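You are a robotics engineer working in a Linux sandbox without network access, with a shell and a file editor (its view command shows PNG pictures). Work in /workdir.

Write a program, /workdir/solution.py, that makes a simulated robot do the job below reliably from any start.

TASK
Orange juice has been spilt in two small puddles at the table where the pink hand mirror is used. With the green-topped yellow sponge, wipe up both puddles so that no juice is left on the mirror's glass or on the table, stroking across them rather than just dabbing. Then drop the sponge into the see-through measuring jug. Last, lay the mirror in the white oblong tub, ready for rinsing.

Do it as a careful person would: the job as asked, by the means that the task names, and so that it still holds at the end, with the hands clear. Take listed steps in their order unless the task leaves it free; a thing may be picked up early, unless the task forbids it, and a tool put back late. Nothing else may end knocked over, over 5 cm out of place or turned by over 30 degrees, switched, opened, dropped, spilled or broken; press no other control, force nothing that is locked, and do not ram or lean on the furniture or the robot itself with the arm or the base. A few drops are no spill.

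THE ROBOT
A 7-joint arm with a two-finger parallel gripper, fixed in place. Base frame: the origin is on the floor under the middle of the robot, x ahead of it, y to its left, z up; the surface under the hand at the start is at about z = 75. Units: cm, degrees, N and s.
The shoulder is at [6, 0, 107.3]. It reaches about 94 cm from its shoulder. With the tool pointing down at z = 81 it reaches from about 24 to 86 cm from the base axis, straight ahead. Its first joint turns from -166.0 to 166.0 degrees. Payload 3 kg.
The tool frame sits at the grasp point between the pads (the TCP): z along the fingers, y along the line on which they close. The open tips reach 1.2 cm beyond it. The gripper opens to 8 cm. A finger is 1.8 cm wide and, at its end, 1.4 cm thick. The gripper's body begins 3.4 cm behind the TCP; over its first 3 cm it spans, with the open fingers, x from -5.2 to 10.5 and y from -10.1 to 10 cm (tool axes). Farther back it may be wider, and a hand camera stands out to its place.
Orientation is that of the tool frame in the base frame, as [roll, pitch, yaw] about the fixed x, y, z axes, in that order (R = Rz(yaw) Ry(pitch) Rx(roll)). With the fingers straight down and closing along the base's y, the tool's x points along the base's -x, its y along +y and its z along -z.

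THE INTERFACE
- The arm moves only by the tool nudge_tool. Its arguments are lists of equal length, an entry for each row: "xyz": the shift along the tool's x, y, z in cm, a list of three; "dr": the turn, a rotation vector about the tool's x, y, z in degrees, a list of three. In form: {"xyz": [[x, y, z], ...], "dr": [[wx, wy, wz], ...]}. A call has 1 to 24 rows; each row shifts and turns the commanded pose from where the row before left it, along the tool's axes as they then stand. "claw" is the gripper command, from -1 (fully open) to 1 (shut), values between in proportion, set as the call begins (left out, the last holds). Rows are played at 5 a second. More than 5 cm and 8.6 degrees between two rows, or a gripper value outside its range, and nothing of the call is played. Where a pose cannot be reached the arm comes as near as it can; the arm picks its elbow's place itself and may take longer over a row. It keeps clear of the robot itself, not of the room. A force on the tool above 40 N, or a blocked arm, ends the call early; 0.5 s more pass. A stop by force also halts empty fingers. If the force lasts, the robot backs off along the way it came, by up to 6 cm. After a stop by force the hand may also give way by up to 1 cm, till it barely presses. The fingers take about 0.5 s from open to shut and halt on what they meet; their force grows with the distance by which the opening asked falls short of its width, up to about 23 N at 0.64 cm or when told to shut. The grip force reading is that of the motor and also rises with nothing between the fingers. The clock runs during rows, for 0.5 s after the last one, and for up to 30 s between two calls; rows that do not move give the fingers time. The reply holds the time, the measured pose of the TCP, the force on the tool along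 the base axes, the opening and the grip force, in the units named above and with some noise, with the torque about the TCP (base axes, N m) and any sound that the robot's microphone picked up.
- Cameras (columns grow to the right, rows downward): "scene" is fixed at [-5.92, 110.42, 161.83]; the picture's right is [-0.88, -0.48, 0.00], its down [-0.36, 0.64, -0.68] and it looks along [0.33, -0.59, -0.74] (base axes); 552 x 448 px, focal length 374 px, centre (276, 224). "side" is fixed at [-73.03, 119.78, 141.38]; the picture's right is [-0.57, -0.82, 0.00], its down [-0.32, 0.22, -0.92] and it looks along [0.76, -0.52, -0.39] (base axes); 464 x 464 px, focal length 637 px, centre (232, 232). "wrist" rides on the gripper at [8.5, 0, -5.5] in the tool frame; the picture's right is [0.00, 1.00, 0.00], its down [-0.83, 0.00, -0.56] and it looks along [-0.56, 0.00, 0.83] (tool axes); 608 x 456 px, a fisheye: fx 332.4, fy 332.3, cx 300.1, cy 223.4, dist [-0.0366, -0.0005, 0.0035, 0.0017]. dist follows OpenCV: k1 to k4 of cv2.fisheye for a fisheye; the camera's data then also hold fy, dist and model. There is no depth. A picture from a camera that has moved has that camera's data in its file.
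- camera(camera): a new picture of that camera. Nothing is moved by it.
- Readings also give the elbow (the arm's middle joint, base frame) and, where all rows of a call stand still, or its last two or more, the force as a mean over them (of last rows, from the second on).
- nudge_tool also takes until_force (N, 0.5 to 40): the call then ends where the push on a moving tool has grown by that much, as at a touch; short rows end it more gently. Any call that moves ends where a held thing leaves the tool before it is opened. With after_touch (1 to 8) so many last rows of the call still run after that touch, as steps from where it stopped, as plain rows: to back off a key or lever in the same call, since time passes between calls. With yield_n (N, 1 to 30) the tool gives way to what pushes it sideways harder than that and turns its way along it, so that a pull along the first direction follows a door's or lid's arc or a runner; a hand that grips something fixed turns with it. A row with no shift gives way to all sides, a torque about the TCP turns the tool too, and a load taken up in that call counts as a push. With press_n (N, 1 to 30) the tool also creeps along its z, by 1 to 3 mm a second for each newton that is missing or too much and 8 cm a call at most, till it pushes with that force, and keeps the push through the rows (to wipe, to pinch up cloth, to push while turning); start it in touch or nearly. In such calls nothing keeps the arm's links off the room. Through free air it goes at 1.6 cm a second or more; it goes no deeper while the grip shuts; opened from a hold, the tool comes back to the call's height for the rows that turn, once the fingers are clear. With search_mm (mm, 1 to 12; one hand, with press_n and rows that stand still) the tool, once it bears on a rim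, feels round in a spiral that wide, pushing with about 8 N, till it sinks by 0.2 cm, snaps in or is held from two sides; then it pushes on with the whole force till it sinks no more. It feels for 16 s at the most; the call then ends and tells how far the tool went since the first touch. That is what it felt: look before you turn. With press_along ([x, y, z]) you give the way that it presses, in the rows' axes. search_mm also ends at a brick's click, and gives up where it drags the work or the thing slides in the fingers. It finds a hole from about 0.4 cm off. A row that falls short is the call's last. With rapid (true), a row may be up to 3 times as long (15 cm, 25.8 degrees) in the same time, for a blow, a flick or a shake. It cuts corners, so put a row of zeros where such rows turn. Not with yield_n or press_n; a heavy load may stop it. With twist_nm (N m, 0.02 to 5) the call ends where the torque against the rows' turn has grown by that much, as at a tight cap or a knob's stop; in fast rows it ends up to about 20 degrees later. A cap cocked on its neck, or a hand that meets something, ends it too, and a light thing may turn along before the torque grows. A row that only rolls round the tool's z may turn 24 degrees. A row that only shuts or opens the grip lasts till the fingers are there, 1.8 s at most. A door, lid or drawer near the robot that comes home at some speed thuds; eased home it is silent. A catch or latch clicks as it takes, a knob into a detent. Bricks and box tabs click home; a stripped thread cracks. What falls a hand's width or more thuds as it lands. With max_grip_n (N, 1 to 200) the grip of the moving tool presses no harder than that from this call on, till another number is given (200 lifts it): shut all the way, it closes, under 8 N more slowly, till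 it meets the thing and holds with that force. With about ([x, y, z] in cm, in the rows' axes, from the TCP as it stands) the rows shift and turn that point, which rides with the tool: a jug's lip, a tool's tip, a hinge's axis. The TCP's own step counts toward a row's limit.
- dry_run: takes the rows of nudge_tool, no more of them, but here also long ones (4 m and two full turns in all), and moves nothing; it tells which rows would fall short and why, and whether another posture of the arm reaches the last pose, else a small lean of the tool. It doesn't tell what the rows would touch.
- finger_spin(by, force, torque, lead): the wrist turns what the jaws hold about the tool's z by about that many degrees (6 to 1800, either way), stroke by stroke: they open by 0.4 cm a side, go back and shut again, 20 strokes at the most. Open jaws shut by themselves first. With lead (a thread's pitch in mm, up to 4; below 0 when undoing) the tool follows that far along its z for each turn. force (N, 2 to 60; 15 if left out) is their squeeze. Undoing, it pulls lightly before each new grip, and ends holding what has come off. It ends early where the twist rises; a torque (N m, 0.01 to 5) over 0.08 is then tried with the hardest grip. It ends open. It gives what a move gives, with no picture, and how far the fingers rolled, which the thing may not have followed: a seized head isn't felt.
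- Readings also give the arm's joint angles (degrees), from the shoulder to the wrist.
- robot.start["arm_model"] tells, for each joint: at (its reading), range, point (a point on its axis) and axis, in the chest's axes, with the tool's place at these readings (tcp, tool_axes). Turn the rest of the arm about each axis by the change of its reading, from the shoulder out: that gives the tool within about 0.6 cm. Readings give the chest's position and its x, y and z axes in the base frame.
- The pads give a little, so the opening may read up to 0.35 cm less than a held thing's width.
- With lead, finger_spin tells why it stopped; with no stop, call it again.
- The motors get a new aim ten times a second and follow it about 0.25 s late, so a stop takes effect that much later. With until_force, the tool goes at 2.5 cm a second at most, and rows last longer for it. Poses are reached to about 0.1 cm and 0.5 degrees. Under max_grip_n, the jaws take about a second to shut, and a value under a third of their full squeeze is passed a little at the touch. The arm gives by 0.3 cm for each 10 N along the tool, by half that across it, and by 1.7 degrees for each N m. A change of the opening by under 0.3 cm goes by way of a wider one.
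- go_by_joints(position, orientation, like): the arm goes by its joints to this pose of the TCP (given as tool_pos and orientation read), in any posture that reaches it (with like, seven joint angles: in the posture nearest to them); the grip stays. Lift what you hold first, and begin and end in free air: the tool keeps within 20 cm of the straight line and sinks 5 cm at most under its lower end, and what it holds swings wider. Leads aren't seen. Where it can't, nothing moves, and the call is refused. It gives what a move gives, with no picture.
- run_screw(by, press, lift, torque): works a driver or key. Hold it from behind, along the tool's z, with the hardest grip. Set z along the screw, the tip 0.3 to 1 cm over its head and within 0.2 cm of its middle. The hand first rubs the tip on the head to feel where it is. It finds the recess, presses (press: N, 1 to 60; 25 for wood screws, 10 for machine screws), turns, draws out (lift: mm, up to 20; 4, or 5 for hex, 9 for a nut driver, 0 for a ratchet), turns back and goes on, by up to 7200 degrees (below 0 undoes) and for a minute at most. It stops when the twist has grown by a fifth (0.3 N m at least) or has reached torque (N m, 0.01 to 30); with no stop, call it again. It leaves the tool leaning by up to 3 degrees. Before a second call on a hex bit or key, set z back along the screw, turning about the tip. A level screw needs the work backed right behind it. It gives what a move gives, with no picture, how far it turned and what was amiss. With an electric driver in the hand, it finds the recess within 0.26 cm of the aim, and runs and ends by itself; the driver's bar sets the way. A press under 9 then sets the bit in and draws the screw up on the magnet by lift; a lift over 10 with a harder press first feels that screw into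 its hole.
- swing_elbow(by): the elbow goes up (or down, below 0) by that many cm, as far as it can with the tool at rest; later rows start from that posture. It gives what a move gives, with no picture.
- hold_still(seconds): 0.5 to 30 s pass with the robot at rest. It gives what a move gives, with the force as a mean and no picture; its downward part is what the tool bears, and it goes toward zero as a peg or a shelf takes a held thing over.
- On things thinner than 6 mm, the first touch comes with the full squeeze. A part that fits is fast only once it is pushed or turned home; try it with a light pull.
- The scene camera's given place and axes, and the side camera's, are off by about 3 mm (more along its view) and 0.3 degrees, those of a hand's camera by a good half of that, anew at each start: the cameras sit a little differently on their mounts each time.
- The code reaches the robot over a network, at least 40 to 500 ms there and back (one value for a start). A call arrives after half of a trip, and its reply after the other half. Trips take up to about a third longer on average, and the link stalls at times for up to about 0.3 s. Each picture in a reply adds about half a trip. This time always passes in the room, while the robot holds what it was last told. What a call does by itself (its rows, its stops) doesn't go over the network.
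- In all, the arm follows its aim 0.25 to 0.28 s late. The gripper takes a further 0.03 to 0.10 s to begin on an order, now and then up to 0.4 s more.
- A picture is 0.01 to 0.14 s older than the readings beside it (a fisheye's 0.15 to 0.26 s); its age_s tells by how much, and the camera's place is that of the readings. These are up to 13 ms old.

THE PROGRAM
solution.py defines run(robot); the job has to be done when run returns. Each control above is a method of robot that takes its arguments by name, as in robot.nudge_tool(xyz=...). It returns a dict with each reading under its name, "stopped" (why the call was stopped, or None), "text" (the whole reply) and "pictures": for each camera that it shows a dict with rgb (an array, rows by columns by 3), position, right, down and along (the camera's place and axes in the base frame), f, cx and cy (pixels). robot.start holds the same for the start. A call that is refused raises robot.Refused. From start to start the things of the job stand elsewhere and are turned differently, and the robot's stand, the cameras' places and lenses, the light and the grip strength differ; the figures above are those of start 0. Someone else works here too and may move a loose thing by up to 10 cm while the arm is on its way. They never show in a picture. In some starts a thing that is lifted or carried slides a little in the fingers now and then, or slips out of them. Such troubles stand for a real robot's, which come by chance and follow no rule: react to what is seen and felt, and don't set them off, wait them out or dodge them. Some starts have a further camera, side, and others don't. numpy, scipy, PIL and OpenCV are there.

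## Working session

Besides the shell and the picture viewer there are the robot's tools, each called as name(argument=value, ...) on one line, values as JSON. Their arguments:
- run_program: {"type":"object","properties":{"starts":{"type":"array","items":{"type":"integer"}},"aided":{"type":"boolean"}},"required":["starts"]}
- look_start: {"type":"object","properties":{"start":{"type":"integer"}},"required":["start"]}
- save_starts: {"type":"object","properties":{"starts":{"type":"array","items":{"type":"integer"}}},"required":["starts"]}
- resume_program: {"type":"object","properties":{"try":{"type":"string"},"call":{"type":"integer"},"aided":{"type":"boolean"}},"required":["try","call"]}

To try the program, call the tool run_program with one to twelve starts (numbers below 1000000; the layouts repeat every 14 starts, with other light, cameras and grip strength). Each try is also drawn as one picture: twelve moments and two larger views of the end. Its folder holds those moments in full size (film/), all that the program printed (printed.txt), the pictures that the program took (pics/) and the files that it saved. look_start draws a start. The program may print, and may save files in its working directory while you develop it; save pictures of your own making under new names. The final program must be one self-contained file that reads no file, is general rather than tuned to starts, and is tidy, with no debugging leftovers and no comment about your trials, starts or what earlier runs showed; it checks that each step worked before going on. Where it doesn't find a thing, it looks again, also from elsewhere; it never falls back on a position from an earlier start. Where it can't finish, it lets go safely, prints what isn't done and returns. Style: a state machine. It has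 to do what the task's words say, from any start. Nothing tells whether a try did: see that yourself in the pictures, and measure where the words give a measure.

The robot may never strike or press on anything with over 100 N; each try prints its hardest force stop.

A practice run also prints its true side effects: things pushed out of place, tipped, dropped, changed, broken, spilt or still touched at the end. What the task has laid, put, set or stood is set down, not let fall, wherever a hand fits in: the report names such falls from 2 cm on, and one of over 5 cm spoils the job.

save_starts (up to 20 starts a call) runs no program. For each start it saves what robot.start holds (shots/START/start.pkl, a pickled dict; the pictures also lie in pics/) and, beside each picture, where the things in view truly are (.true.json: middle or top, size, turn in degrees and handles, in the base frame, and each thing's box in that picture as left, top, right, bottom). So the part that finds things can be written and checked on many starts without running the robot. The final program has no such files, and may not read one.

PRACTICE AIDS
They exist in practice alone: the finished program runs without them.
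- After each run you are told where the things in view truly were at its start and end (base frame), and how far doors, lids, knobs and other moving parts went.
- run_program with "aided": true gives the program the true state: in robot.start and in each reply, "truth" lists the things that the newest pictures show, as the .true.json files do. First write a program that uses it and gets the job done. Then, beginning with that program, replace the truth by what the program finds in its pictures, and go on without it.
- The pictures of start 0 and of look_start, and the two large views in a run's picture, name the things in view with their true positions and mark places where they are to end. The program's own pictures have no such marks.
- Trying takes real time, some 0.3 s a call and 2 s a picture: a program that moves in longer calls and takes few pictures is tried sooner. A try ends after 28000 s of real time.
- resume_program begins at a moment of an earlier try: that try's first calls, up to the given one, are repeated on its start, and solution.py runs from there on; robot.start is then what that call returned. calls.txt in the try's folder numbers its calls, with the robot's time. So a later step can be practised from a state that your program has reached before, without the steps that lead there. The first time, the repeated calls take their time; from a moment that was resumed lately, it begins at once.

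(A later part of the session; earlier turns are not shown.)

```bash
cd /workdir; cat dev/p1_geometry.py dev/p2_vision.py
```

```text
"""Wipe up two juice puddles, drop the sponge into the jug and lay the mirror in the tub.

Units are cm, degrees and N, in the robot's base frame. The file has four parts: shapes and
geometry, finding things in pictures, moving the arm, and the job's state machine.
"""
from collections import Counter
from contextlib import suppress
from dataclasses import dataclass, replace
from enum import Enum
from functools import partial
from itertools import product

import cv2
import numpy as np
from scipy.ndimage import binary_fill_holes, distance_transform_edt, map_coordinates
from scipy.optimize import least_squares, minimize
from scipy.spatial import KDTree
from scipy.spatial.transform import Rotation

# ----------------------------------------------------------------------------- shapes and geometry

TABLE = 75.0
SHOULDER = np.array([6.0, 0.0, 107.3])
MAST = np.array([-15.0, 17.0])                  # on the robot's stand
WRIST_BEHIND, WRIST_ASIDE, MAX_STRETCH = 21.0, 8.8, 71.2
WRIST_RANGE = (-209.0, 119.0)                   # of the last joint: about azimuth less heading
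HAND_CAMERA = np.array([8.5, 0.0, -5.5])        # in the tool frame
FINGER_TIP = 1.2                                # how far the tips reach beyond the TCP

SPONGE = (9.5, 6.5, 3.3)
SPONGE_BITE = 1.1                               # how far below the sponge's top the TCP grips it
MIRROR_LENGTH, MIRROR_THICK = 23.5, 1.2
HEAD_RADIUS, HEAD_AT = 5.75, 6.0                # the head's middle lies HEAD_AT from the mirror's
GLASS_RADIUS = 5.3
HANDLE_PROFILE = ((-11.4, -10.3, -8.0, -5.0, -2.5, -0.5), (0.8, 1.35, 1.3, 1.1, 0.92, 1.1))
HANDLE_GRIP = -8.2                              # where the fingers take it, from its middle
PIVOT = (0.7, 0.0, 0.65)                        # the point of the tool frame that it hangs from
JUG_RING_RADIUS, JUG_RING_Z = 3.95, TABLE + 0.5  # the dark ring round the jug's floor
JUG_RADIUS, JUG_HANDLE_REACH, JUG_RIM = 6.0, 10.0, TABLE + 14.5
TUB_HALF, TUB_CORNER = np.array([13.35, 7.35]), 2.0
TUB_FLOOR, MID_TUB, TUB_RIM = TABLE + 0.3, TABLE + 3.5, TABLE + 7.5


def unit(angle):
    return np.array([np.cos(np.radians(angle)), np.sin(np.radians(angle))])


def wrap(angle, period=360.0):
    return (angle + period / 2) % period - period / 2


def bearing(vector):
    return np.degrees(np.arctan2(vector[1], vector[0]))


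def azimuth(point):
    """Direction of a point as seen from the arm's first joint."""
    return bearing(np.asarray(point[:2]) - SHOULDER[:2])


def radius(point):
    return np.linalg.norm(np.asarray(point[:2]) - SHOULDER[:2])


def polar(distance, angle):
    return SHOULDER[:2] + distance * unit(angle)


def at_height(xy, z):
    xy = np.asarray(xy, float)[..., :2]
    return np.concatenate([xy, np.full(xy.shape[:-1] + (1,), float(z))], -1)


@dataclass
class Spot:
    """Where a thing lies on the table: its middle, and the direction of its long axis."""
    xy: np.ndarray
    yaw: float = 0.0
    size: tuple = ()
    tilt: "Pose" = None     # of a mirror that leans on something: its frame, with the head along -x

    @property
    def axes(self):
        return np.array([unit(self.yaw), unit(self.yaw + 90)])

    def to_base(self, local):
        return self.xy + np.asarray(local, float) @ self.axes

    def to_local(self, points):
        return (np.asarray(points)[..., :2] - self.xy) @ self.axes.T


@dataclass
class Pose:
    """A pose of the TCP. The hand camera trails `heading`; `lean` swings the fingers from
    straight down toward the heading, and `roll` swings them to its left."""
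    xyz: np.ndarray
    heading: float
    lean: float = 0.0
    roll: float = 0.0

    @property
    def matrix(self):
        angles = [self.heading, 180 - self.lean, -self.roll]
        return Rotation.from_euler("ZYX", angles, degrees=True).as_matrix()

    def to_base(self, local):
        return self.xyz + np.asarray(local, float) @ self.matrix.T

    def to_local(self, points):
        return (np.asarray(points, float) - self.xyz) @ self.matrix

    def at(self, xy=None, z=None):
        xy = self.xyz if xy is None else xy
        return replace(self, xyz=at_height(xy, self.xyz[2] if z is None else z))

    def placing(self, local, target):
        """The pose shifted so that a point of the tool frame comes to `target`."""
        return replace(self, xyz=np.asarray(target, float) - self.matrix @ np.asarray(local, float))

    def backed(self, distance):
        return replace(self, xyz=self.to_base([0, 0, -distance]))

    @property
    def stretch(self):
        """How far the wrist is from the shoulder."""
        wrist = self.to_local(SHOULDER) + [0, 0, WRIST_BEHIND]
        return np.hypot(wrist[2], np.linalg.norm(wrist[:2]) - WRIST_ASIDE)

    def drawn_in(self):
        """The pose moved toward the robot by as much as the reach needs."""
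        pose = self
        while pose.stretch > MAX_STRETCH and radius(pose.xyz) > 40:
            pose = pose.at(polar(radius(pose.xyz) - 0.5, azimuth(pose.xyz)))
        return pose

    def unwound(self):
        """The pose turned by as much as keeps the last joint well within its range."""
        wind = np.clip(azimuth(self.xyz) - self.heading, WRIST_RANGE[0] + 20, WRIST_RANGE[1] - 20)
        return replace(self, heading=azimuth(self.xyz) - wind)

    def tilted_out(self):
        """The pose with the fingers swung away from the robot by as much as the reach needs."""
        outward = unit(azimuth(self.xyz) - self.heading)
        for tilt in range(45):
            pose = replace(self, lean=self.lean + tilt * outward[0], roll=self.roll + tilt * outward[1])
            if pose.stretch <= MAX_STRETCH:
                break
        return pose

    @staticmethod
    def from_matrix(xyz, matrix):
        level = matrix @ np.diag([-1.0, 1.0, -1.0])
        heading, pitch, roll = Rotation.from_matrix(level).as_euler("ZYX", degrees=True)
        return Pose(np.array(xyz, float), heading, -pitch, roll)


def hand_boxes(opening):
    """The hand as boxes (lower corner, upper corner) in the tool frame."""
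    boxes = [((-2.3, -10.1, -6.0), (2.3, 10.1, -3.4)),      # body, lower and upper part
             ((-3.1, -10.1, -15.0), (3.1, 10.1, -6.0)),
             ((-5.3, -2.5, -8.2), (-3.0, 2.5, -4.4))]       # box opposite the camera
    for side in (-1, 1):
        tip = sorted(side * (opening / 2 + d) for d in (0.0, 1.4))
        root = sorted(side * (opening / 2 + d) for d in (0.6, 2.7))
        boxes += [((-0.9, tip[0], -1.0), (0.9, tip[1], FINGER_TIP)),
                  ((-1.1, root[0], -3.4), (1.1, root[1], -1.0))]
    return boxes


CAMERA_BOX = ((7.3, -1.5, -8.5), (11.0, 1.5, -4.7))


def box_points(boxes, spacing=1.5):
    grids = [np.meshgrid(*(np.linspace(a, b, int(np.ceil((b - a) / spacing)) + 1)
                           for a, b in zip(*box))) for box in boxes]
    return np.vstack([np.stack(grid, -1).reshape(-1, 3) for grid in grids])


def held_sponge_parts(size, along=0.0, down=0.0):
    """Points on the held sponge, in the tool frame, after it has slid by that much."""
    half = np.array(size) / 2
    return [box_points([(-half, half)], 2.5) + [along, 0, half[2] - SPONGE_BITE + down]]


def held_mirror_parts(grip, droop, off=0.0, aside=0.0):
    """Points on the held mirror's head and handle, in the tool frame. The fingers hold it `grip`
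    from its middle, and it droops by that angle from the tool's -x toward its z."""
    along, width = HANDLE_PROFILE
    outlines = ([HEAD_AT, 0] + HEAD_RADIUS * circle(24),
                np.transpose([along + along, width + tuple(-w for w in width)]))
    turn = Rotation.from_euler("y", 180 + droop, degrees=True)
    return [turn.apply(np.vstack([at_height(outline, z) for z in (-0.45, 0.45)]) - [grip, aside, off])
            + PIVOT for outline in outlines]


def rounded_box_distance(local, half, corner):
    """Signed distance of plane points from a rectangle with rounded corners."""
    out = np.abs(local) - (np.asarray(half) - corner)
    return np.linalg.norm(np.maximum(out, 0), axis=-1) + np.minimum(out.max(-1), 0) - corner


def mirror_distance(local):
    """Signed distance of plane points from the mirror's outline."""
    head = np.linalg.norm(local - [HEAD_AT, 0], axis=-1) - HEAD_RADIUS
    return np.minimum(head, rounded_box_distance(local, (MIRROR_LENGTH / 2, 1.35), 1.35))


def prism_distance(sideways, above):
    """Signed distance from an upright prism, given the distances from its outline and top."""
    outside = np.hypot(np.maximum(sideways, 0), np.maximum(above, 0))
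    return outside + np.minimum(np.maximum(sideways, above), 0)


def circle(count):
    return unit(np.arange(count) * 360.0 / count).T


def tub_outline():
    """Points along the tub's rim in its own frame, and their outward normals."""
    points, normals = [], []
    for axis in (0, 1):
        reach = TUB_HALF[1 - axis] - TUB_CORNER
        for side in (-1, 1):
            normal = np.eye(2)[axis] * side
            for along in np.linspace(-reach, reach, int(5 * reach)):
                points.append(normal * TUB_HALF + np.eye(2)[1 - axis] * along)
                normals.append(normal)
    for normal in unit(np.add.outer([0, 90, 180, 270], [15, 30, 45, 60, 75]).ravel()).T:
        points.append(np.sign(normal) * (TUB_HALF - TUB_CORNER) + TUB_CORNER * normal)
        normals.append(normal)
    return np.array(points), np.array(normals)


def mirror_outline():
    """Points along the mirror's outline in its own frame, and their outward normals."""
    normals = [n for n in circle(72) if n[0] > -0.93]
    points = [np.array([HEAD_AT, 0]) + HEAD_RADIUS * n for n in normals]
    for along in np.arange(-10.3, -0.5, 0.4):
        for side in (-1, 1):
            points.append([along, side * np.interp(along, *HANDLE_PROFILE)])
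            normals.append([0, side])
    return np.array(points), np.array(normals, float)


# ----------------------------------------------------------------------------- finding things

# Hue, its tolerance and the least saturation. The sponge's hues run from yellow to green.
SPONGE_COLOUR = (98, 58, 0.25)
PINK, PALE_PINK, JUICE = (345, 13, 0.19), (345, 25, 0.09), (27, 7, 0.33)
RIM_CAP = 0.05      # an edge counts up to this contrast, so that bold edges don't prevail


class View:
    """One picture, white-balanced, with its camera's geometry. For the hand camera, `tool` is the
    tool's pose and `in_front` are the boxes in its frame that hide the scene."""

    def __init__(self, picture, tool=None, in_front=()):
        self.position = np.array(picture["position"], float)
        self.axes = np.array([picture[name] for name in ("right", "down", "along")], float)
        self.focal = np.array([picture["f"], picture.get("fy", picture["f"])])
        self.centre = np.array([picture["cx"], picture["cy"]])
        self.fisheye = picture["dist"] if picture.get("model") == "fisheye" else None
        rgb = picture["rgb"].astype(np.float32)
        grey = rgb.mean(2)
        lit = (grey > 20) & (rgb.max(2) < 245)
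        self.rgb = rgb / np.median(rgb[lit] / grey[lit][:, None], axis=0)
        self.log_grey = np.log(grey + 8)
        self.white_level = np.percentile(self.log_grey[lit], 90)
        self.hsv = cv2.cvtColor(cv2.GaussianBlur(self.rgb, (0, 0), 0.6) / 255, cv2.COLOR_RGB2HSV)
        self.usable = np.ones(grey.shape, np.float32)
        if tool is not None:
            self.usable = self._unhidden(tool, in_front)

    def _distortion(self, theta):
        return 1 + sum(k * theta ** (2 * n + 2) for n, k in enumerate(self.fisheye))

    def _unhidden(self, tool, boxes, shrink=4):
        """Which pixels of the fisheye picture look past the hand and the lens's dark corners."""
        rows, columns = self.log_grey.shape
        pixels = np.dstack(np.meshgrid(np.arange(0, columns, shrink), np.arange(0, rows, shrink)))
        rays = self.rays(pixels + (shrink - 1) / 2)
        hidden = rays @ self.axes[2] < 0.455
        for box in boxes:
            corners = np.array(box) - tool.to_local(self.position)
            ends = corners[:, None, None] / (rays @ tool.matrix + 1e-9)
            hidden |= np.maximum(ends.min(0).max(-1), 0) < ends.max(0).min(-1)
        hidden = cv2.dilate(hidden.astype(np.float32), np.ones((5, 5)))
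        return 1 - cv2.resize(hidden, (columns, rows))

    def rays(self, pixels):
        """The directions in which these pixels of the fisheye picture look."""
        flat = (pixels - self.centre) / self.focal
        bent = np.linalg.norm(flat, axis=-1, keepdims=True) + 1e-9
        theta = bent / self._distortion(bent / self._distortion(bent))
        return np.concatenate([flat / bent * np.sin(theta), np.cos(theta)], -1) @ self.axes

    def project(self, points):
        local = (np.asarray(points, float) - self.position) @ self.axes.T
        if self.fisheye is None:
            scale = 1 / np.maximum(local[..., 2:], 1e-3)
        else:
            off_axis = np.linalg.norm(local[..., :2], axis=-1, keepdims=True) + 1e-9
            theta = np.arctan2(off_axis, local[..., 2:])
            scale = theta * self._distortion(theta) / off_axis
        return self.centre + self.focal * scale * local[..., :2]

    def sample(self, image, points):
        """The image's values at base-frame points, and whether each point is in sight."""
        pixels = self.project(points)
        if pixels.ndim == 3:
            pixels = pixels.astype(np.float32)
            return (cv2.remap(image, pixels, None, cv2.INTER_LINEAR, None, cv2.BORDER_REPLICATE),
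                    cv2.remap(self.usable, pixels, None, cv2.INTER_LINEAR) > 0.99)
        where = pixels.T[::-1]
        return (map_coordinates(image, where, order=1, mode="nearest"),
                map_coordinates(self.usable, where, order=1) > 0.99)

    def blank_out(self, pixels):
        self.usable *= 1 - cv2.dilate(np.float32(pixels), np.ones((13, 13)))

    def mask(self, colour):
        hue, saturation, value = cv2.split(self.hsv)
        middle, tolerance, least = colour
        found = (np.abs(wrap(hue - middle)) < tolerance) & (saturation > least) & (value > 0.06)
        return found.astype(np.float32)


class Patch:
    """A square of the table as a raster, whose columns run along x and whose rows along y."""

    def __init__(self, centre, half, cell):
        steps = np.arange(-half, half + cell / 2, cell)
        self.cell = cell
        self.xy = np.dstack(np.meshgrid(steps, steps)) + np.asarray(centre[:2], float)

    def plan(self, view, image, z):
        return view.sample(image, at_height(self.xy, z))

    def share(self, views, colour, z):
        """For each cell, the share of those views that see it which show the colour."""
        plans = [self.plan(view, view.mask(colour), z) for view in views]
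        return (sum(mask * seen for mask, seen in plans)
                / np.maximum(sum(seen * 1.0 for _, seen in plans), 1))

    def blobs(self, mask, least_area, join=0.0):
        """The cells' places for each connected part of the mask, the largest part first."""
< truncated lines 348-396 >
... whose size ends with its height."""
    patch = Patch(centre, half, 0.3)
    masks = [soft_mask(view, SPONGE_COLOUR) for view in views]

    def fit(pose, size, reach):
        spot = Spot(pose[:2], pose[2], size)
        contrast = np.concatenate([
            outline_contrast(view, mask, *sponge_silhouette(view, spot), reach)
            for view, mask in zip(views, masks)])
        return contrast.sum() / max(len(contrast), 48)

    length, width, thick = SPONGE
    best, best_fit = None, 0.4
    for blob in patch.blobs(patch.share(views, SPONGE_COLOUR, TABLE + 2) > 0.5, 12)[:3]:
        if len(blob) * patch.cell ** 2 > 160:
            continue
        for size in (SPONGE, (length, thick, width), (width, thick, length)):
            starts = [np.append(blob.mean(0), yaw) for yaw in range(0, 180, 15)]
            pose = max(starts, key=lambda p: fit(p, size, 1.0))
            for reach in (1.0, 0.3):
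                pose, quality = climb(lambda p: fit(p, size, reach), pose, (reach, reach, 6))
            if quality > best_fit:
                best, best_fit = Spot(pose[:2], pose[2], size), quality
    return best


def find_mirror(views, centre, half, z=TABLE + 0.8):
    """The mirror lying flat, as a Spot whose yaw points from the handle to the head."""
    patch = Patch(centre, half, 0.25)
    pink = patch.share(views, PINK, z).astype(np.float32)
    offsets = np.linalg.norm(Patch((0, 0), 7.5, patch.cell).xy, axis=2)
    frame, beyond = np.abs(offsets - HEAD_RADIUS + 0.3) < 0.3, np.abs(offsets - 6.9) < 0.4
    heads = cv2.filter2D(pink, -1, frame / frame.sum() - beyond / beyond.sum())
    head = patch.peak(heads)
    masks = [soft_mask(view, PINK) for view in views]
    points, normals = mirror_outline()

    def fit(pose, reach):
        spot = Spot(pose[:2] - HEAD_AT * unit(pose[2]), pose[2])
        outline = at_height(spot.to_base(points), z), at_height(normals @ spot.axes, 0)
        contrast = np.concatenate([outline_contrast(view, mask, *outline, reach)
                                   for view, mask in zip(views, masks)])
        return contrast.sum() / max(len(contrast), 0.7 * len(points))

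    pose = max((np.append(head, yaw) for yaw in range(0, 360, 4)), key=lambda p: fit(p, 0.6))
    pose, quality = climb(lambda p: fit(p, 0.3), pose, (0.3, 0.3, 2))
    return Spot(pose[:2] - HEAD_AT * unit(pose[2]), pose[2]) if quality > 0.3 else None


def fit_mirror(views, blob):
    """The frame in space at which the mirror explains the pink round these places, or None."""
    points, normals = mirror_outline()
    rim = at_height((points - 0.3 * normals)[::3] * [-1, 1], 0)
    clues = []
    for view in views:
        pink = (view.mask(PINK) > 0) & (view.usable > 0.99)
        rays = view.rays(np.argwhere(pink)[:, ::-1])
        spots = view.position[:2] + rays[:, :2] / rays[:, 2:] * (MID_TUB - view.position[2])
        rays = rays[KDTree(blob).query(spots)[0] < 1]
        if len(rays) > 200:
            to_pink = distance_transform_edt(~pink) / view.focal[0]
            clues.append((view, rays[::len(rays) // 80], to_pink))
    clues = sorted(clues, key=lambda clue: np.linalg.norm(clue[0].position[:2] - blob.mean(0)))[:3]

    def misfits(guess):
        """How far pink pixels are from the mirror, and how far its rim is from pink pixels."""
        frame, errors = Pose(guess[:3], *guess[3:]), []
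        matrix, points = frame.matrix, frame.to_base(rim)
        for view, rays, to_pink in clues:
            eye, ways = (view.position - frame.xyz) @ matrix, rays @ matrix
            hits = (eye - ways * eye[2] / ways[:, 2:])[:, :2] * [-1, 1]
            errors.append(np.maximum(mirror_distance(hits) * np.abs(ways[:, 2]) - 0.1, 0))
            angles, seen = view.sample(to_pink, points)
            errors.append(angles * np.linalg.norm(points - view.position, axis=1) * seen)
        return np.concatenate(errors)

    if len(clues) < 2:
        return None
    starts = [np.array([*blob.mean(0), MID_TUB, heading, lean, 0])
              for heading in range(0, 360, 20) for lean in (0, -35)]
    starts.sort(key=lambda start: np.minimum(misfits(start), 3).sum())
    best = min((least_squares(misfits, start, loss="cauchy", f_scale=0.4, max_nfev=40,
                              x_scale=[1, 1, 1, 8, 8, 12]) for start in starts[:8]),
               key=lambda fit: fit.cost)
    if np.mean(best.fun < 0.3) < 0.8:
        return None
    return Pose.from_matrix(best.x[:3], Pose(None, *best.x[3:]).matrix)


def find_any_mirror(views, centre, half):
    """The mirror, which may lie flat or lean on something, in views from at least two sides."""
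    patch = Patch(centre, half + MIRROR_LENGTH / 2, 0.3)
    for blob in patch.blobs(patch.share(views, PINK, MID_TUB) > 0, 15, join=2)[:3]:
        frame = fit_mirror(views, blob)
        if frame is None:
            continue
        if frame.to_base(at_height(mirror_outline()[0] * [-1, 1], 0))[:, 2].max() < TABLE + 2.6:
            return find_mirror(views, frame.xyz, 15)
        return Spot(frame.xyz[:2], frame.heading, tilt=frame)
    return None


def head_of(mirror):
    return mirror.to_base([HEAD_AT, 0])


def find_puddle(views, centre, half, mirror):
    """The puddle on the table, as a Spot whose size is its radius."""
    if mirror is None:
        return None
    patch = Patch(centre, half, 0.25)
    juice = patch.share(views, JUICE, TABLE) > 0.5
    juice &= np.linalg.norm(patch.xy - head_of(mirror), axis=2) > HEAD_RADIUS
    for blob in patch.blobs(juice, 6):
        middle, extent = cv2.minEnclosingCircle(blob.astype(np.float32))
        if extent < 6 and len(blob) * patch.cell ** 2 > 0.4 * np.pi * extent ** 2:
            return Spot(np.array(middle), size=(extent,))
    return None


def find_traces(view, centre, reach, z):
    """The places within `reach` that show drops or a film of juice, as an array of points."""
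    patch = Patch(centre, reach + 1, 0.08)
    rgb, seen = patch.plan(view, view.rgb, z)
    sponge = cv2.morphologyEx(patch.plan(view, view.mask(SPONGE_COLOUR), z)[0], cv2.MORPH_OPEN,
                              np.ones((5, 5)))
    seen &= cv2.dilate(sponge, np.ones((25, 25))) < 0.5
    seen &= np.linalg.norm(patch.xy - centre, axis=2) < reach
    tinged = np.zeros_like(seen)
    for blur, least in ((1.2, 0.07), (5, 0.036)):
        red, green, blue = cv2.split(cv2.GaussianBlur(rgb, (0, 0), blur))
        tinged |= (green - blue > least * (green + 15)) & (red - green > 0.6 * (green - blue))
    return patch.xy[tinged & seen]


def silhouette(view, parts):
    """The pixels that convex parts (arrays of base-frame points) cover."""
    drawn = np.zeros(view.usable.shape, np.uint8)
    for part in parts:
        corners = np.round(np.clip(view.project(part), -2000, 2000) * 16).astype(np.int32)
        cv2.fillConvexPoly(drawn, cv2.convexHull(corners), 1, shift=4)
    return drawn > 0


def fit_held(view, tool, colour, in_sight, parts_for, guesses, steps):
    """The arguments of `parts_for` that best explain this colour in the fingers, or None."""
    def drawn(guess):
        return silhouette(view, [tool.to_base(part) for part in parts_for(*guess)])

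    mask = binary_fill_holes(view.mask(colour) > 0)
    near = cv2.dilate(np.uint8(np.any([drawn(guess) for guess in guesses], 0)), np.ones((81, 81)))
    counted = in_sight & (near > 0) & (mask | (view.hsv[..., 2] > 0.1))     # the dark tells nothing

    def overlap(guess):
        shape = drawn(guess)
        both, either = (np.count_nonzero(part & counted) for part in (shape & mask, shape | mask))
        return both / max(either, 1)

    seat, quality = climb(overlap, max(guesses, key=overlap), steps)
    return tuple(seat[:2]) if quality > 0.6 else None


def find_held_sponge(view, tool, size):
    """How far the sponge has slid along and down in the fingers, or None."""
    parts_for = partial(held_sponge_parts, np.subtract(size, (0.5, 0.3, 0.0)))
    return fit_held(view, tool, SPONGE_COLOUR, view.usable > 0.99, parts_for, [(0, 0)], (0.8, 0.4))


def find_held_mirror(view, tool):
    """Where the fingers hold the mirror, from its middle, and by how much it droops, or None.
    It hangs in front of the fingers, and sheen pales it."""
    guesses = [(HANDLE_GRIP, droop, 0, 0) for droop in range(40, 110, 4)]
    return fit_held(view, tool, PALE_PINK, True, held_mirror_parts, guesses, (0.7, 3, 0.3, 0.2))


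def ring_score(view, patch):
    """For each cell, how fully a thin dark ring like that of the jug's floor surrounds it."""
    plan, seen = patch.plan(view, view.log_grey, JUG_RING_Z)
    plan = cv2.GaussianBlur(plan, (0, 0), 0.6)

    def shifted(image, by):
        move = np.float32([[1, 0, -by[0] / patch.cell], [0, 1, -by[1] / patch.cell]])
        return cv2.warpAffine(image, move, image.shape[::-1], borderMode=cv2.BORDER_REPLICATE)

    lines = []
    for across in circle(24)[:12] * 0.3:
        before, after = shifted(plan, -across), shifted(plan, across)
        darker = (before + after) / 2 - plan - 0.2 * np.abs(after - before)
        lines.append(seen * np.clip(darker / 0.025, -0.6, 1))
    return sum(shifted(lines[(n + 1) // 2 % 12], JUG_RING_RADIUS * normal)
               for n, normal in enumerate(circle(48))) / 48


def find_jug(views, centre, half):
    """The see-through jug, by the ring round its floor, in the view that shows it best."""
    patch = Patch(centre, half + JUG_RING_RADIUS + 1, 0.15)
    score = np.max([ring_score(view, patch) for view in views], axis=0)
    return Spot(patch.peak(cv2.GaussianBlur(score, (0, 0), 0.6))) if score.max() > 0.6 else None


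def sharp_part(view):
    """The picture's log brightness without its soft shades and shadows."""
    return cv2.GaussianBlur(view.log_grey, (0, 0), 0.7) - cv2.GaussianBlur(view.log_grey, (0, 0), 2)


def scan_for_tub(views, centre, half):
    """The poses at which a white rectangle of the tub's size has the clearest four sides."""
    patch = Patch(centre, half + 16, 0.3)
    size = patch.xy.shape[:2]
    plans = []
    for view in views:
        plan, seen = patch.plan(view, sharp_part(view), TUB_RIM)
        slope = [cv2.Sobel(plan, cv2.CV_32F, dx, 1 - dx, ksize=1) for dx in (1, 0)]
        dark = patch.plan(view, view.log_grey, TUB_RIM)[0] < view.white_level - 0.75
        plans.append((slope, seen.astype(np.float32), dark))
    count = sum(seen for _, seen, _ in plans)
    hidden, count = np.float32(count == 0), np.maximum(count, 1)
    unlike_tub = sum(seen * dark for _, seen, dark in plans) / count + 0.4 * hidden
    edges = {yaw: sum(seen * np.minimum(np.abs(gx * np.float32(unit(yaw)[0])
                                               + gy * np.float32(unit(yaw)[1])), RIM_CAP)
                      for (gx, gy), seen, _ in plans) / count for yaw in range(0, 180, 3)}
    long, short = np.round(TUB_HALF / patch.cell).astype(int)
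    best = []
    for yaw in edges:
        turn = cv2.getRotationMatrix2D(((size[1] - 1) / 2, (size[0] - 1) / 2), yaw, 1)
        across = cv2.warpAffine(edges[(yaw + 90) % 180] - edges[yaw], turn, size)
        unknown = cv2.warpAffine(hidden, turn, size) * RIM_CAP / 6
        sides = cv2.blur(unknown + across, (2 * long - 10, 3))
        ends = cv2.blur(unknown - across, (3, 2 * short - 10))
        four = [np.roll(sides, short, 0), np.roll(sides, -short, 0),
                np.roll(ends, long, 1), np.roll(ends, -long, 1)]
        inside = cv2.warpAffine(unlike_tub, turn, size, borderValue=1)
        white = cv2.blur(inside, (2 * long, 2 * short)) < 0.25
        score = np.float32(np.prod(np.maximum(four, RIM_CAP / 20), axis=0) ** 0.25 * white)
        peaks = (score == cv2.dilate(score, np.ones((7, 7)))) & (score > 0.7 * score.max())
        middles = Spot(np.array(centre[:2]), yaw).to_base(patch.xy[peaks] - centre[:2])
        best += [(value, (*middle, yaw)) for value, middle in zip(score[peaks], middles)]
    return [pose for _, pose in sorted(best, reverse=True)[:10]]


def find_tub(views, centre, half, expected=None):
    """The white tub, by the outline of its rim. An expected Spot is tried as well."""
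    points, normals = tub_outline()
    side = np.round(bearing(normals.T) / 90 + 0.01).astype(int) % 4
    images = [sharp_part(view) for view in views]
    steps = np.linspace(-0.35, 0.35, 5)[:, None, None]

    def rim_edges(pose, clutter_weight):
        """For each point of the rim: how clear an edge runs through it, and if it is in sight."""
        spot = Spot(pose[:2], pose[2])
        rim, across = at_height(spot.to_base(points), TUB_RIM), at_height(normals @ spot.axes, 0)
        crosses = np.array([rim + steps * across, rim + steps * across[:, [1, 0, 2]] * [1, -1, 0]])
        total, count = np.zeros(len(points)), np.zeros(len(points))
        for view, image in zip(views, images):
            values, seen = view.sample(image, crosses.reshape(10, -1, 3))
            edge, clutter = np.minimum(np.ptp(values.reshape(2, 5, -1), axis=1) / 0.08, 1)
            total += seen.all(0) * (edge - clutter_weight * clutter)
            count += seen.all(0)
        return total / np.maximum(count, 1), count > 0

    def refine(start, clutter_weight):
        def fit(pose):
            edge, seen = rim_edges(pose, clutter_weight)
            return edge.sum() / max(seen.sum(), 0.7 * len(points))
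        return climb(fit, start, (0.3, 0.3, 1.5))[0]

    def quality(pose):
        """High only where most of the rim is in sight, and each side is clear or hidden."""
        edge, seen = (np.bincount(side, values) for values in rim_edges(pose, 1))
        clear = np.prod(np.maximum((edge + 2) / (seen + 8), 0.02)) ** 0.25
        return clear * min(1, seen.sum() / (0.7 * len(points)))

    starts = scan_for_tub(views, centre, half)
    starts += [(*expected.xy, expected.yaw)] if expected else []
    best = max((refine(start, 1) for start in starts), key=quality, default=None)
    if best is None or quality(best) < 0.3:
        return None
    x, y, yaw = refine(best, 0)
    return Spot(np.array([x, y]), yaw)


def sponge_in_jug(views, jug):
    """Whether the sponge shows within the jug's mouth only, and not as if lying on the table."""
    patch = Patch(jug.xy, 14, 0.3)
    sponge = patch.share(views, SPONGE_COLOUR, TABLE + 7) > 0.5
    inside = np.linalg.norm(patch.xy - jug.xy, axis=2) < JUG_RADIUS + 0.5
    areas = [np.count_nonzero(sponge & part) * patch.cell ** 2 for part in (inside, ~inside)]
    lying = find_sponge(views, jug.xy, 14)
    return areas[0] > max(10, 3 * areas[1]) and not (lying and lying.size == SPONGE)


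def mirror_in_tub(mirror, tub):
    """Whether all of the mirror is within the tub's walls and below its rim."""
    outline = mirror_outline()[0]
    points = (mirror.tilt.to_base(at_height(outline * [-1, 1], 0)) if mirror.tilt
              else at_height(mirror.to_base(outline), TABLE))
    within = rounded_box_distance(tub.to_local(points), TUB_HALF, TUB_CORNER).max() < 1.2
    return within and points[:, 2].max() < TUB_RIM - 1
```

```bash
cd /workdir; sed -n 95,160p dev/p2_vision.py; cat dev/p3_arm.py
```

```text
        return view.sample(image, at_height(self.xy, z))

    def share(self, views, colour, z):
        """For each cell, the share of those views that see it which show the colour."""
        plans = [self.plan(view, view.mask(colour), z) for view in views]
        return (sum(mask * seen for mask, seen in plans)
                / np.maximum(sum(seen * 1.0 for _, seen in plans), 1))

    def blobs(self, mask, least_area, join=0.0):
        """The cells' places for each connected part of the mask, the largest part first."""
        size = 2 * int(join / self.cell / 2) + 1
        grown = cv2.dilate(mask.astype(np.uint8), np.ones((size, size)))
        count, labels = cv2.connectedComponents(grown)
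        areas = np.bincount(labels[mask], minlength=count) * self.cell ** 2
        return [self.xy[mask & (labels == n)] for n in np.argsort(-areas) if areas[n] >= least_area]

    def peak(self, score):
        return self.xy[np.unravel_index(np.argmax(score), score.shape)].copy()


def climb(score, start, steps):
    """The local maximum of `score` near `start`, and its value."""
    start = np.array(start, float)
    simplex = np.vstack([start, start + np.diag(steps)])
    best = minimize(lambda x: -score(x), start, method="Nelder-Mead",
                    options={"initial_simplex": simplex, "xatol": 0.02, "fatol": 1.0})
    return best.x, -best.fun


def outline_contrast(view, mask, points, normals, reach):
    """For each outline point in sight: the mask just inside it, less the mask just outside."""
    inside, seen_inside = view.sample(mask, points - reach * normals)
    outside, seen_outside = view.sample(mask, points + reach * normals)
    return (inside - outside)[seen_inside & seen_outside]


def soft_mask(view, colour):
    return cv2.GaussianBlur(view.mask(colour), (0, 0), 1.5)


def sponge_silhouette(view, spot):
    """The outline of a box on the table, cast onto the table from the camera."""
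    corners = spot.to_base(np.array([[1, 1], [1, -1], [-1, -1], [-1, 1]])
                           * (np.array(spot.size[:2]) / 2 - 0.05))
    eye = view.position
    stretch = [(eye[2] - TABLE) / (eye[2] - TABLE - z) for z in (0.15, spot.size[2] - 0.15)]
    cast = np.vstack([eye[:2] + (corners - eye[:2]) * s for s in stretch])
    hull = cv2.convexHull(cast.astype(np.float32))[:, 0].astype(float)
    edges = np.roll(hull, -1, axis=0) - hull
    ends = np.cumsum(np.linalg.norm(edges, axis=1))
    along = (np.arange(64) + 0.5) / 64 * ends[-1]
    edge = np.searchsorted(ends, along)
    tangents = edges[edge] / np.linalg.norm(edges[edge], axis=1, keepdims=True)
    points = hull[edge] + edges[edge] - tangents * (ends[edge] - along)[:, None]
    return at_height(points, TABLE), at_height(tangents[:, ::-1] * [1, -1], 0)


def find_sponge(views, centre, half):
    """The sponge, lying on any of its faces, as a Spot whose size ends with its height."""
    patch = Patch(centre, half, 0.3)
    masks = [soft_mask(view, SPONGE_COLOUR) for view in views]

    def fit(pose, size, reach):
        spot = Spot(pose[:2], pose[2], size)
        contrast = np.concatenate([
            outline_contrast(view, mask, *sponge_silhouette(view, spot), reach)


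# ----------------------------------------------------------------------------- moving the arm

OPEN = 8.0
ROWS_PER_CALL, LONGEST_STEP, WIDEST_TURN = 24, 4.5, 8.0
WIDEST_AZIMUTH = 110.0              # farther round, the mast is in the way
HOME = Pose(at_height(polar(45, 45), 114), 45)
HOME_BY_JOINTS = {"position": HOME.xyz.tolist(), "orientation": [180, 0, HOME.heading - 180],
                  "like": [45, -10, 0, 118, 0, 72, 0]}
# Frees a forearm that is hooked behind the mast.
ROUND_THE_MAST = [Pose(at_height(MAST + 24 * unit(way), 120), way / 2) for way in (130, 180, 230)]


class Setback(Exception):
    """A step didn't work out and may be tried again."""


def claw_for(opening):
    return 1 - 2 * opening / OPEN


def gap(first, second):
    """How far two poses are apart, with 5 degrees of heading counting as a cm."""
    return np.linalg.norm(first.xyz - second.xyz) + abs(wrap(first.heading - second.heading)) / 5


def blend(first, second, share):
    return Pose(*(getattr(first, name) * (1 - share) + getattr(second, name) * share
                  for name in ("xyz", "heading", "lean", "roll")))


def swing(first, second):
    """Poses from one to the other, on a curve round the arm's first joint."""
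    start, turn = azimuth(first.xyz), wrap(azimuth(second.xyz) - azimuth(first.xyz))
    count = int(max(abs(turn) / 20, abs(second.lean - first.lean) / 10,
                    abs(second.heading - first.heading) / 45)) + 1
    distances = np.linspace(radius(first.xyz), radius(second.xyz), count + 1)
    return [blend(first, second, n / count).at(polar(distances[n], start + turn * n / count))
            for n in range(1, count + 1)]


def subdivide(poses, step, turn):
    """The poses after the first one, with as many in between as the step and turn ask for."""
    fine = []
    for first, second in zip(poses, poses[1:]):
        angles = [getattr(second, a) - getattr(first, a) for a in ("heading", "lean", "roll")]
        count = np.ceil(max(np.linalg.norm(second.xyz - first.xyz) / step,
                            np.abs(angles).sum() / turn) - 0.01)
        fine += [blend(first, second, (n + 1) / count) for n in range(int(count))]
    return fine


def rows_along(poses):
    pairs = list(zip(poses, poses[1:]))
    return {"xyz": [a.to_local(b.xyz).tolist() for a, b in pairs],
            "dr": [Rotation.from_matrix(a.matrix.T @ b.matrix).as_rotvec(degrees=True).tolist()
                   for a, b in pairs]}


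def headings_like(heading, place):
    """The ways of winding the wrist to this heading at that place, the least wound first."""
    low, high = WRIST_RANGE
    wind = wrap(azimuth(place) - heading - (low + high) / 2) + (low + high) / 2
    winds = [wind] + [w for w in (wind - 360, wind + 360) if low - 45 < w < high + 45]
    return [azimuth(place) - w for w in winds]


class Arm:
    """The robot's controls in terms of Poses. Headings count whole turns, as the wrist does.
    `check_hold` is called after each move, and raises a Setback if a held thing is gone."""

    def __init__(self, robot, check_hold):
        self.robot, self.check_hold = robot, check_hold
        self.start_from(robot.start)

    def start_from(self, reading):
        self.reading = reading
        self.heading = azimuth(reading["tool_pos"]) - reading["joint angles"][6]

    @property
    def pose(self):
        matrix = Rotation.from_euler("xyz", self.reading["orientation"], degrees=True).as_matrix()
        pose = Pose.from_matrix(self.reading["tool_pos"], matrix)
        return replace(pose, heading=self.heading + wrap(pose.heading - self.heading))

    @property
    def opening(self):
        return self.reading["gripper_width"]

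    def way_through(self, poses, step, turn=WIDEST_TURN):
        return [self.pose] + subdivide([self.pose] + list(poses), step, turn)

    def reaches(self, poses):
        way = self.way_through(poses, 40, 90)
        if len(way) > ROWS_PER_CALL + 1:
            way = [way[n] for n in np.linspace(0, len(way) - 1, ROWS_PER_CALL + 1).astype(int)]
        try:
            return len(way) < 2 or "would fall short" not in self.robot.dry_run(**rows_along(way))
        except self.robot.Refused:
            return False

    def move(self, poses, step=LONGEST_STEP, **options):
        """Go through the poses; with `until_force`, only as far as the first touch."""
        way = self.way_through(poses, step)
        while len(way) > 1:
            part = way[:ROWS_PER_CALL + 1]
            self.reading = self.robot.nudge_tool(**rows_along(part), **options)
            here, stopped = self.pose, self.reading["stopped"]
            reached = int(np.argmin([gap(pose, here) for pose in part]))
            self.heading = part[reached].heading
            self.check_hold()
            if stopped and "left the tool" in stopped:      # it has only shifted in the fingers
                way = self.way_through(way[reached + 1:] or way[-1:], step)
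            elif stopped and "until_force" in options:
                return
            elif stopped or gap(part[-1], here) > 2.5:
                raise Setback(f"the arm didn't get there ({stopped or 'out of reach'})")
            else:
                way = way[ROWS_PER_CALL:]

    def straighten(self):
        """Go home, with the elbow on top, if the arm is near the mast or lies far to one side."""
        here = self.pose
        sideways = (self.reading["elbow"][:2] - SHOULDER[:2]) @ unit(azimuth(here.xyz) + 90)
        if azimuth(here.xyz) < 85 and abs(sideways) < 12:
            return
        self.move([here.at(z=max(here.xyz[2], 108)).drawn_in()])
        for _ in range(4):
            try:
                self.start_from(self.robot.go_by_joints(**HOME_BY_JOINTS))
                self.check_hold()
                way = [blend(self.pose, HOME, 0.4)]     # rows get away where the joints are blocked
            except self.robot.Refused:
                way = ROUND_THE_MAST if azimuth(self.pose.xyz) > 100 else [HOME]
            if gap(self.pose, HOME) < 2:
                return
            with suppress(Setback):
                self.move(way)

    def stand(self, rows, **options):
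        still = [[0, 0, 0]] * rows
        self.reading = self.robot.nudge_tool(xyz=still, dr=still, **options)
        self.check_hold()

    def set_opening(self, opening):
        self.stand(4, claw=claw_for(opening))

    def look(self):
        """A picture from the hand camera, once the arm is at rest."""
        self.reading = self.robot.hold_still(seconds=0.5)
        self.check_hold()
        picture = self.robot.camera(camera="wrist")["pictures"]["wrist"]
        return View(picture, self.pose, hand_boxes(self.opening))
```

```bash
cd /workdir; cat dev/p4_plan.py
```

```text
# ----------------------------------------------------------------------------- planning

HANDLE_OPENING, RELEASE_OPENING = 5.6, 4.2
CARRY_HEIGHT = TUB_RIM + MIRROR_LENGTH / 2 - HANDLE_GRIP + 3    # of the TCP, with the mirror
NO_LOAD = np.empty((0, 3))


def hand_points(opening, spacing=1.5):
    return box_points(hand_boxes(opening) + [CAMERA_BOX], spacing)


def raising_arc(grip, slope):
    """Poses that raise the mirror's handle from that slope, round its head's tip, and lift it."""
    length = MIRROR_LENGTH / 2 - HANDLE_GRIP
    arc = [grip]
    for share in (0.2, 0.4, 0.6, 0.8, 1):
        cos, sin = unit(slope + share * max(70 - slope, 0)) * (length + share) - unit(slope) * length
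        arc.append(grip.at(grip.xyz[:2] - cos * unit(grip.heading), grip.xyz[2] + sin))
    return arc + [arc[-1].at(z=arc[-1].xyz[2] + 4).unwound()]


def laying_way(tub, skew, grip, hang):
    """Poses that bring the mirror, hanging at the slope `hang`, down into the tub. The hand first
    goes back round the head's tip, which so cannot jam on the floor, and then slides it forward."""
    length, hand = MIRROR_LENGTH / 2 - grip, hand_points(RELEASE_OPENING, 0.8)
    landing, home = -1.8, MIRROR_LENGTH / 2 + 0.3

    def resting(tip, slope, lift=0):
        """The pose for the mirror at that slope with its tip there, tilted as the reach needs."""
        along = tip - length * unit(slope)[0]
        outward = unit(azimuth(tub.to_base([along, 0])) - tub.yaw - skew)
        for tilt in range(40):
            pose = Pose(np.zeros(3), tub.yaw + skew, *(tilt * outward))
            head, hanging = (pose.to_base(held_mirror_parts(grip, angle + pose.lean)[0])
                             for angle in (slope, min(slope, hang)))
            offset = tub.axes[0] @ pose.to_base(PIVOT)[:2], tub.axes[1] @ hanging.mean(0)[:2]
            pose = pose.at(tub.to_base(np.subtract([along, 0], offset)),
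                           TUB_FLOOR - head[:, 2].min() + lift)
            if pose.stretch <= MAX_STRETCH:
                break
        return pose

    def clears_rim(slope):
        points = resting(home, slope).to_base(hand)
        wall = np.abs(rounded_box_distance(tub.to_local(points), TUB_HALF, TUB_CORNER))
        return points[wall < 0.7, 2].min(initial=np.inf) > TUB_RIM + 0.25

    last = next(filter(clears_rim, np.arange(6, 21, 0.5)), 21)
    return ([resting(landing, 85, lift=9.5)] + [resting(landing, s) for s in range(85, 44, -10)]
            + [resting(landing + 6, 35)] + [resting(home, s) for s in (25, last + 2, last)])


class Planner:
    """What is known of the table and of the held thing, and the poses that follow from it."""

    def __init__(self, arm):
        self.arm = arm
        self.at = {}            # the Spot at which each thing was last seen
        self.load = NO_LOAD     # points on the held thing, in the tool frame
        self.wariness = 1       # of the jug's handle, which can't be seen; it grows with each bump

    def body(self):
        return np.vstack([hand_points(self.arm.opening), self.load])

    def clearances(self, points, hollow=False):
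        """How far the points keep from the tub and jug, and from where the jug's handle may be.
        The tub counts as solid, unless it is said to be hollow."""
        hard = soft = np.inf
        if "tub" in self.at:
            sideways = rounded_box_distance(self.at["tub"].to_local(points), TUB_HALF, TUB_CORNER)
            sideways = np.abs(sideways) - 0.4 if hollow else sideways - 0.15
            hard = prism_distance(sideways, points[:, 2] - TUB_RIM).min()
        if "jug" in self.at:
            sideways = np.linalg.norm(self.at["jug"].to_local(points), axis=1)
            hard = min(hard, prism_distance(sideways - JUG_RADIUS, points[:, 2] - JUG_RIM).min())
            soft = prism_distance(sideways - JUG_HANDLE_REACH, points[:, 2] - JUG_RIM).min()
        return hard, soft

    def crowding(self, points, margin, hollow=False):
        """A cost for coming near the tub or the jug, endless for touching them."""
        hard, soft = self.clearances(points, hollow)
        if hard < 0:
            return np.inf
        return (10 * max(0, margin - hard) + 0.3 * max(0, 3 - hard)
                + self.wariness * max(0, margin - soft))

    def route(self, goal):
        """Poses that lead to the goal, as low as the things on the table allow."""
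        here, body = self.arm.pose, self.body()
        for height in np.arange(min(here.xyz[2], goal.xyz[2], 116), 118, 2.0):
            start, end = (pose.at(z=max(pose.xyz[2], height)) for pose in (here, goal))
            way = [pose.drawn_in() for pose in [start] + swing(start, end)]
            points = np.vstack([pose.to_base(body) for pose in way[:1] + subdivide(way, 4, 15)])
            if min(self.clearances(points)) > 2 and points[:, 2].min() > TABLE + 5:
                break
        return way + [goal]

    def cheapest(self, options, what):
        """Of (cost, poses) options, the poses of the cheapest one that the arm can go through."""
        for cost, poses in sorted(options, key=lambda option: option[0])[:40]:
            if cost < np.inf and self.arm.reaches(self.route(poses[0]) + poses[1:]):
                return poses
        raise Setback(f"the hand can't get {what}")

    def viewpoint(self, target, back, left, height, lean=-5, turn=0):
        """A pose with the hand camera there, or as near as the arm reaches."""
        heading = azimuth(target) + turn
        camera = at_height(Spot(np.asarray(target), heading).to_base([-back, left]), height)
        pose = Pose(None, heading, lean).placing(HAND_CAMERA, camera).drawn_in()
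        return self.cheapest([(abs(out - 1), [pose.at(pose.xyz[:2] + out * unit(azimuth(pose.xyz)))])
                              for out in (0, 5, -5, 10, -10, 15)], "a view")[0]

    def sponge_grip(self):
        """A pose for gripping the sponge: a square one at its middle if the hand has room."""
        sponge, hand, options = self.at["sponge"], hand_points(OPEN), []
        headings = [h for yaw in (0, 180) for h in headings_like(sponge.yaw + yaw, sponge.xy)]
        for heading, roll, rise, shift in product(headings, (0, -6, 6, -12, 12, -18, 18),
                                                  (0, 0.3, 0.6, 0.9), (0, -2, 2)):
            middle = sponge.xy + shift * unit(heading)
            grip = Pose(None, heading, 0, roll).placing(
                [0, 0, 0.7], at_height(middle, TABLE + sponge.size[2] - SPONGE_BITE - 0.7 + rise))
            grip = grip.tilted_out()
            points = grip.to_base(hand)
            if points[:, 2].min() > TABLE + 0.15:
                cost = (self.crowding(points, 0.8) + abs(roll) / 3 + 3 * rise + abs(shift)
                        + abs(azimuth(sponge.xy) - heading + 45) / 150)
                options.append((cost, [grip.backed(10), grip]))
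        return self.cheapest(options, "at the sponge")[-1]

    def resting_place(self, near):
        """A pose that sets the held sponge on the table, where the hand has room round it."""
        hand, options = hand_points(OPEN), []
        for distance, way, wind in product((0, 3, 6, 9), circle(12), range(-90, 90, 30)):
            xy = near + distance * way
            pose = Pose(at_height(xy, TABLE + self.load[:, 2].max()), azimuth(xy) - wind)
            room = min(mirror_distance(self.at["mirror"].to_local(xy)),
                       np.linalg.norm(xy - self.at["puddle"].xy) - 4)
            cost = (self.crowding(pose.to_base(hand), 2.5) + 5 * max(0, 7 - room) + distance / 4
                    + abs(pose.heading - self.arm.pose.heading) / 200)
            options.append((cost, [pose.backed(6), pose]))
        return self.cheapest(options, "the sponge down")[-1]

    def stroke_ends(self, centre, level, reach):
        """The ends of a broadside stroke over this place that keeps clear of the other things."""
        body = np.vstack([self.body() + [lane, 0, 0] for lane in (-1.2, 1.2)])
        middle = at_height(centre, level + self.load[:, 2].max())

        def rated(heading, left):
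            pose = Pose(middle, heading).at(centre + left * unit(heading + 90))
            points = pose.to_base(body)
            low = points[points[:, 2] < TABLE + MIRROR_THICK - 0.1]
            nearest = mirror_distance(self.at["mirror"].to_local(low)).min(initial=np.inf)
            return self.crowding(points, 1.5) + 5 * max(0, 1 - nearest) - abs(left), pose

        options = []
        for wind in range(-190, 101, 10):
            heading = azimuth(centre) - wind
            (first_cost, first), (last_cost, last) = (
                min((rated(heading, side * (reach - less)) for less in range(4)),
                    key=lambda entry: entry[0]) for side in (-1, 1))
            cost = first_cost + last_cost + rated(heading, 0)[0] + abs(wind) / 150
            options.append((cost, [first.backed(3), first, last]))
        return self.cheapest(options, "at the juice")[1:]

    def over_jug(self, heading, lean):
        """The pose that holds the sponge just in the jug's mouth, with the hand above the rim."""
        pose = Pose(None, heading, lean).placing(self.load.mean(0), at_height(self.at["jug"].xy, 0))
        rise = max(JUG_RIM + 1.2 - pose.to_base(hand_points(OPEN))[:, 2].min(),
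                   JUG_RIM - 1.5 - pose.to_base(self.load)[:, 2].min())
        return pose.at(z=pose.xyz[2] + rise)

    def above_jug(self):
        """A pose that holds the sponge on end a little above the jug."""
        on_end, options = self.at["sponge"].size[2] == SPONGE[0], []
        for wind, lean in product(range(-150, 121, 30), (0,) if on_end else (-75, -60)):
            pose = self.over_jug(azimuth(self.at["jug"].xy) - wind, lean)
            cost = abs(abs(wind) - 90) + abs(wind - 90) / 10 + 10 * lean
            options.append((cost, [pose.at(z=pose.xyz[2] + 5), pose]))
        return self.cheapest(options, "over the jug")[0]

    def handle_grips(self, mirror):
        """The (cost, pose) options for gripping this mirror's handle, if the hand has room."""
        if mirror.tilt is None:
            pivot = at_height(mirror.to_base([HANDLE_GRIP, 0]), TABLE + MIRROR_THICK / 2)
            grips = [(0, Pose(None, mirror.yaw).placing(PIVOT, pivot))]
        else:
            roll, grips = np.clip(wrap(mirror.tilt.roll, 180), -40, 40), []
            for shift, lean, share in product((0, 1, -1, -2.5), (0, 15, 30), (1, 0.5, 0)):
                pivot = mirror.tilt.to_base([shift - HANDLE_GRIP, 0, 0])
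                grip = Pose(None, mirror.yaw, lean, share * roll).placing(PIVOT, pivot)
                grips.append((abs(shift) + lean / 10 + 3 * (1 - share), grip))
        hand, options = hand_points(HANDLE_OPENING, 0.7), []
        for cost, grip in grips:
            cost += self.crowding(grip.to_base(hand), 0.6, hollow=True)
            if cost < np.inf and grip.stretch < MAX_STRETCH + 1:
                options += [(cost + 5 * rank, replace(grip, heading=heading))
                            for rank, heading in enumerate(headings_like(grip.heading, grip.xyz))]
        return options

    def mirror_grip(self):
        return self.cheapest([(cost, [grip.backed(10)] + self.raising(grip))
                              for cost, grip in self.handle_grips(self.at["mirror"])],
                             "at the mirror")[1]

    def raising(self, grip):
        tilt = self.at["mirror"].tilt
        slope = np.degrees(np.arcsin(tilt.matrix[2, 0])) if tilt else 0
        return [pose.drawn_in() for pose in raising_arc(grip, max(slope, 0))]

    def dragging(self, home):
        """The ends of a stroke of the fingertips that draws the flat mirror toward `home`, to
        where the hand has room to grip it."""
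        mirror, hand = self.at["mirror"], hand_points(0)
        outline = at_height(mirror.to_base(mirror_outline()[0][::3]), TABLE)

        def rated(shift):
            moved = replace(mirror, xy=mirror.xy + shift)
            room = min(self.clearances(outline + at_height(shift * share, 0))[0] for share in (0.5, 1))
            grip = min([20] + [cost for cost, _ in self.handle_grips(moved)])
            return grip + 5 * max(0, 2 - room) + np.linalg.norm(moved.xy - home) / 4

        shift = min((far * way for far in (5, 10) for way in circle(16)), key=rated)
        options = []
        for along, wind, lean in product((3, 6, 9, 0, -4, -8), range(-180, 91, 15), (0, -12)):
            spot = at_height(mirror.to_base([along, 0]), TABLE + MIRROR_THICK)
            first = Pose(None, azimuth(spot) - wind, lean).placing([0, 0, FINGER_TIP], spot)
            last = first.at(first.xyz[:2] + shift)
            cost = sum(self.crowding(blend(first, last, share).to_base(hand), 1)
                       for share in (0, 0.5, 1)) + abs(along - 3) / 2 - lean / 6 + abs(wind) / 150
            options.append((cost, [first.backed(3), first, last]))
        return self.cheapest(options, "at the mirror")[1:]

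    def tub_outward(self):
        """The tub, with its yaw pointing away from the robot."""
        tub = self.at["tub"]
        return replace(tub, yaw=azimuth(tub.xy) + wrap(tub.yaw - azimuth(tub.xy), 180))

    def above_tub(self):
        """A pose from which the hand camera sees the tub's rim round the hanging mirror."""
        tub = self.tub_outward()
        return Pose(at_height(tub.to_base([-5, 0]), CARRY_HEIGHT), tub.yaw, -3).drawn_in()

    def laying(self, grip, hang):
        ways = {skew: laying_way(self.tub_outward(), skew, grip, hang) for skew in (0, -5, 5)}
        return self.cheapest([(way[-1].xyz[2] + (abs(skew) + abs(way[-1].roll)) / 15, way)
                              for skew, way in ways.items()], "into the tub")
```

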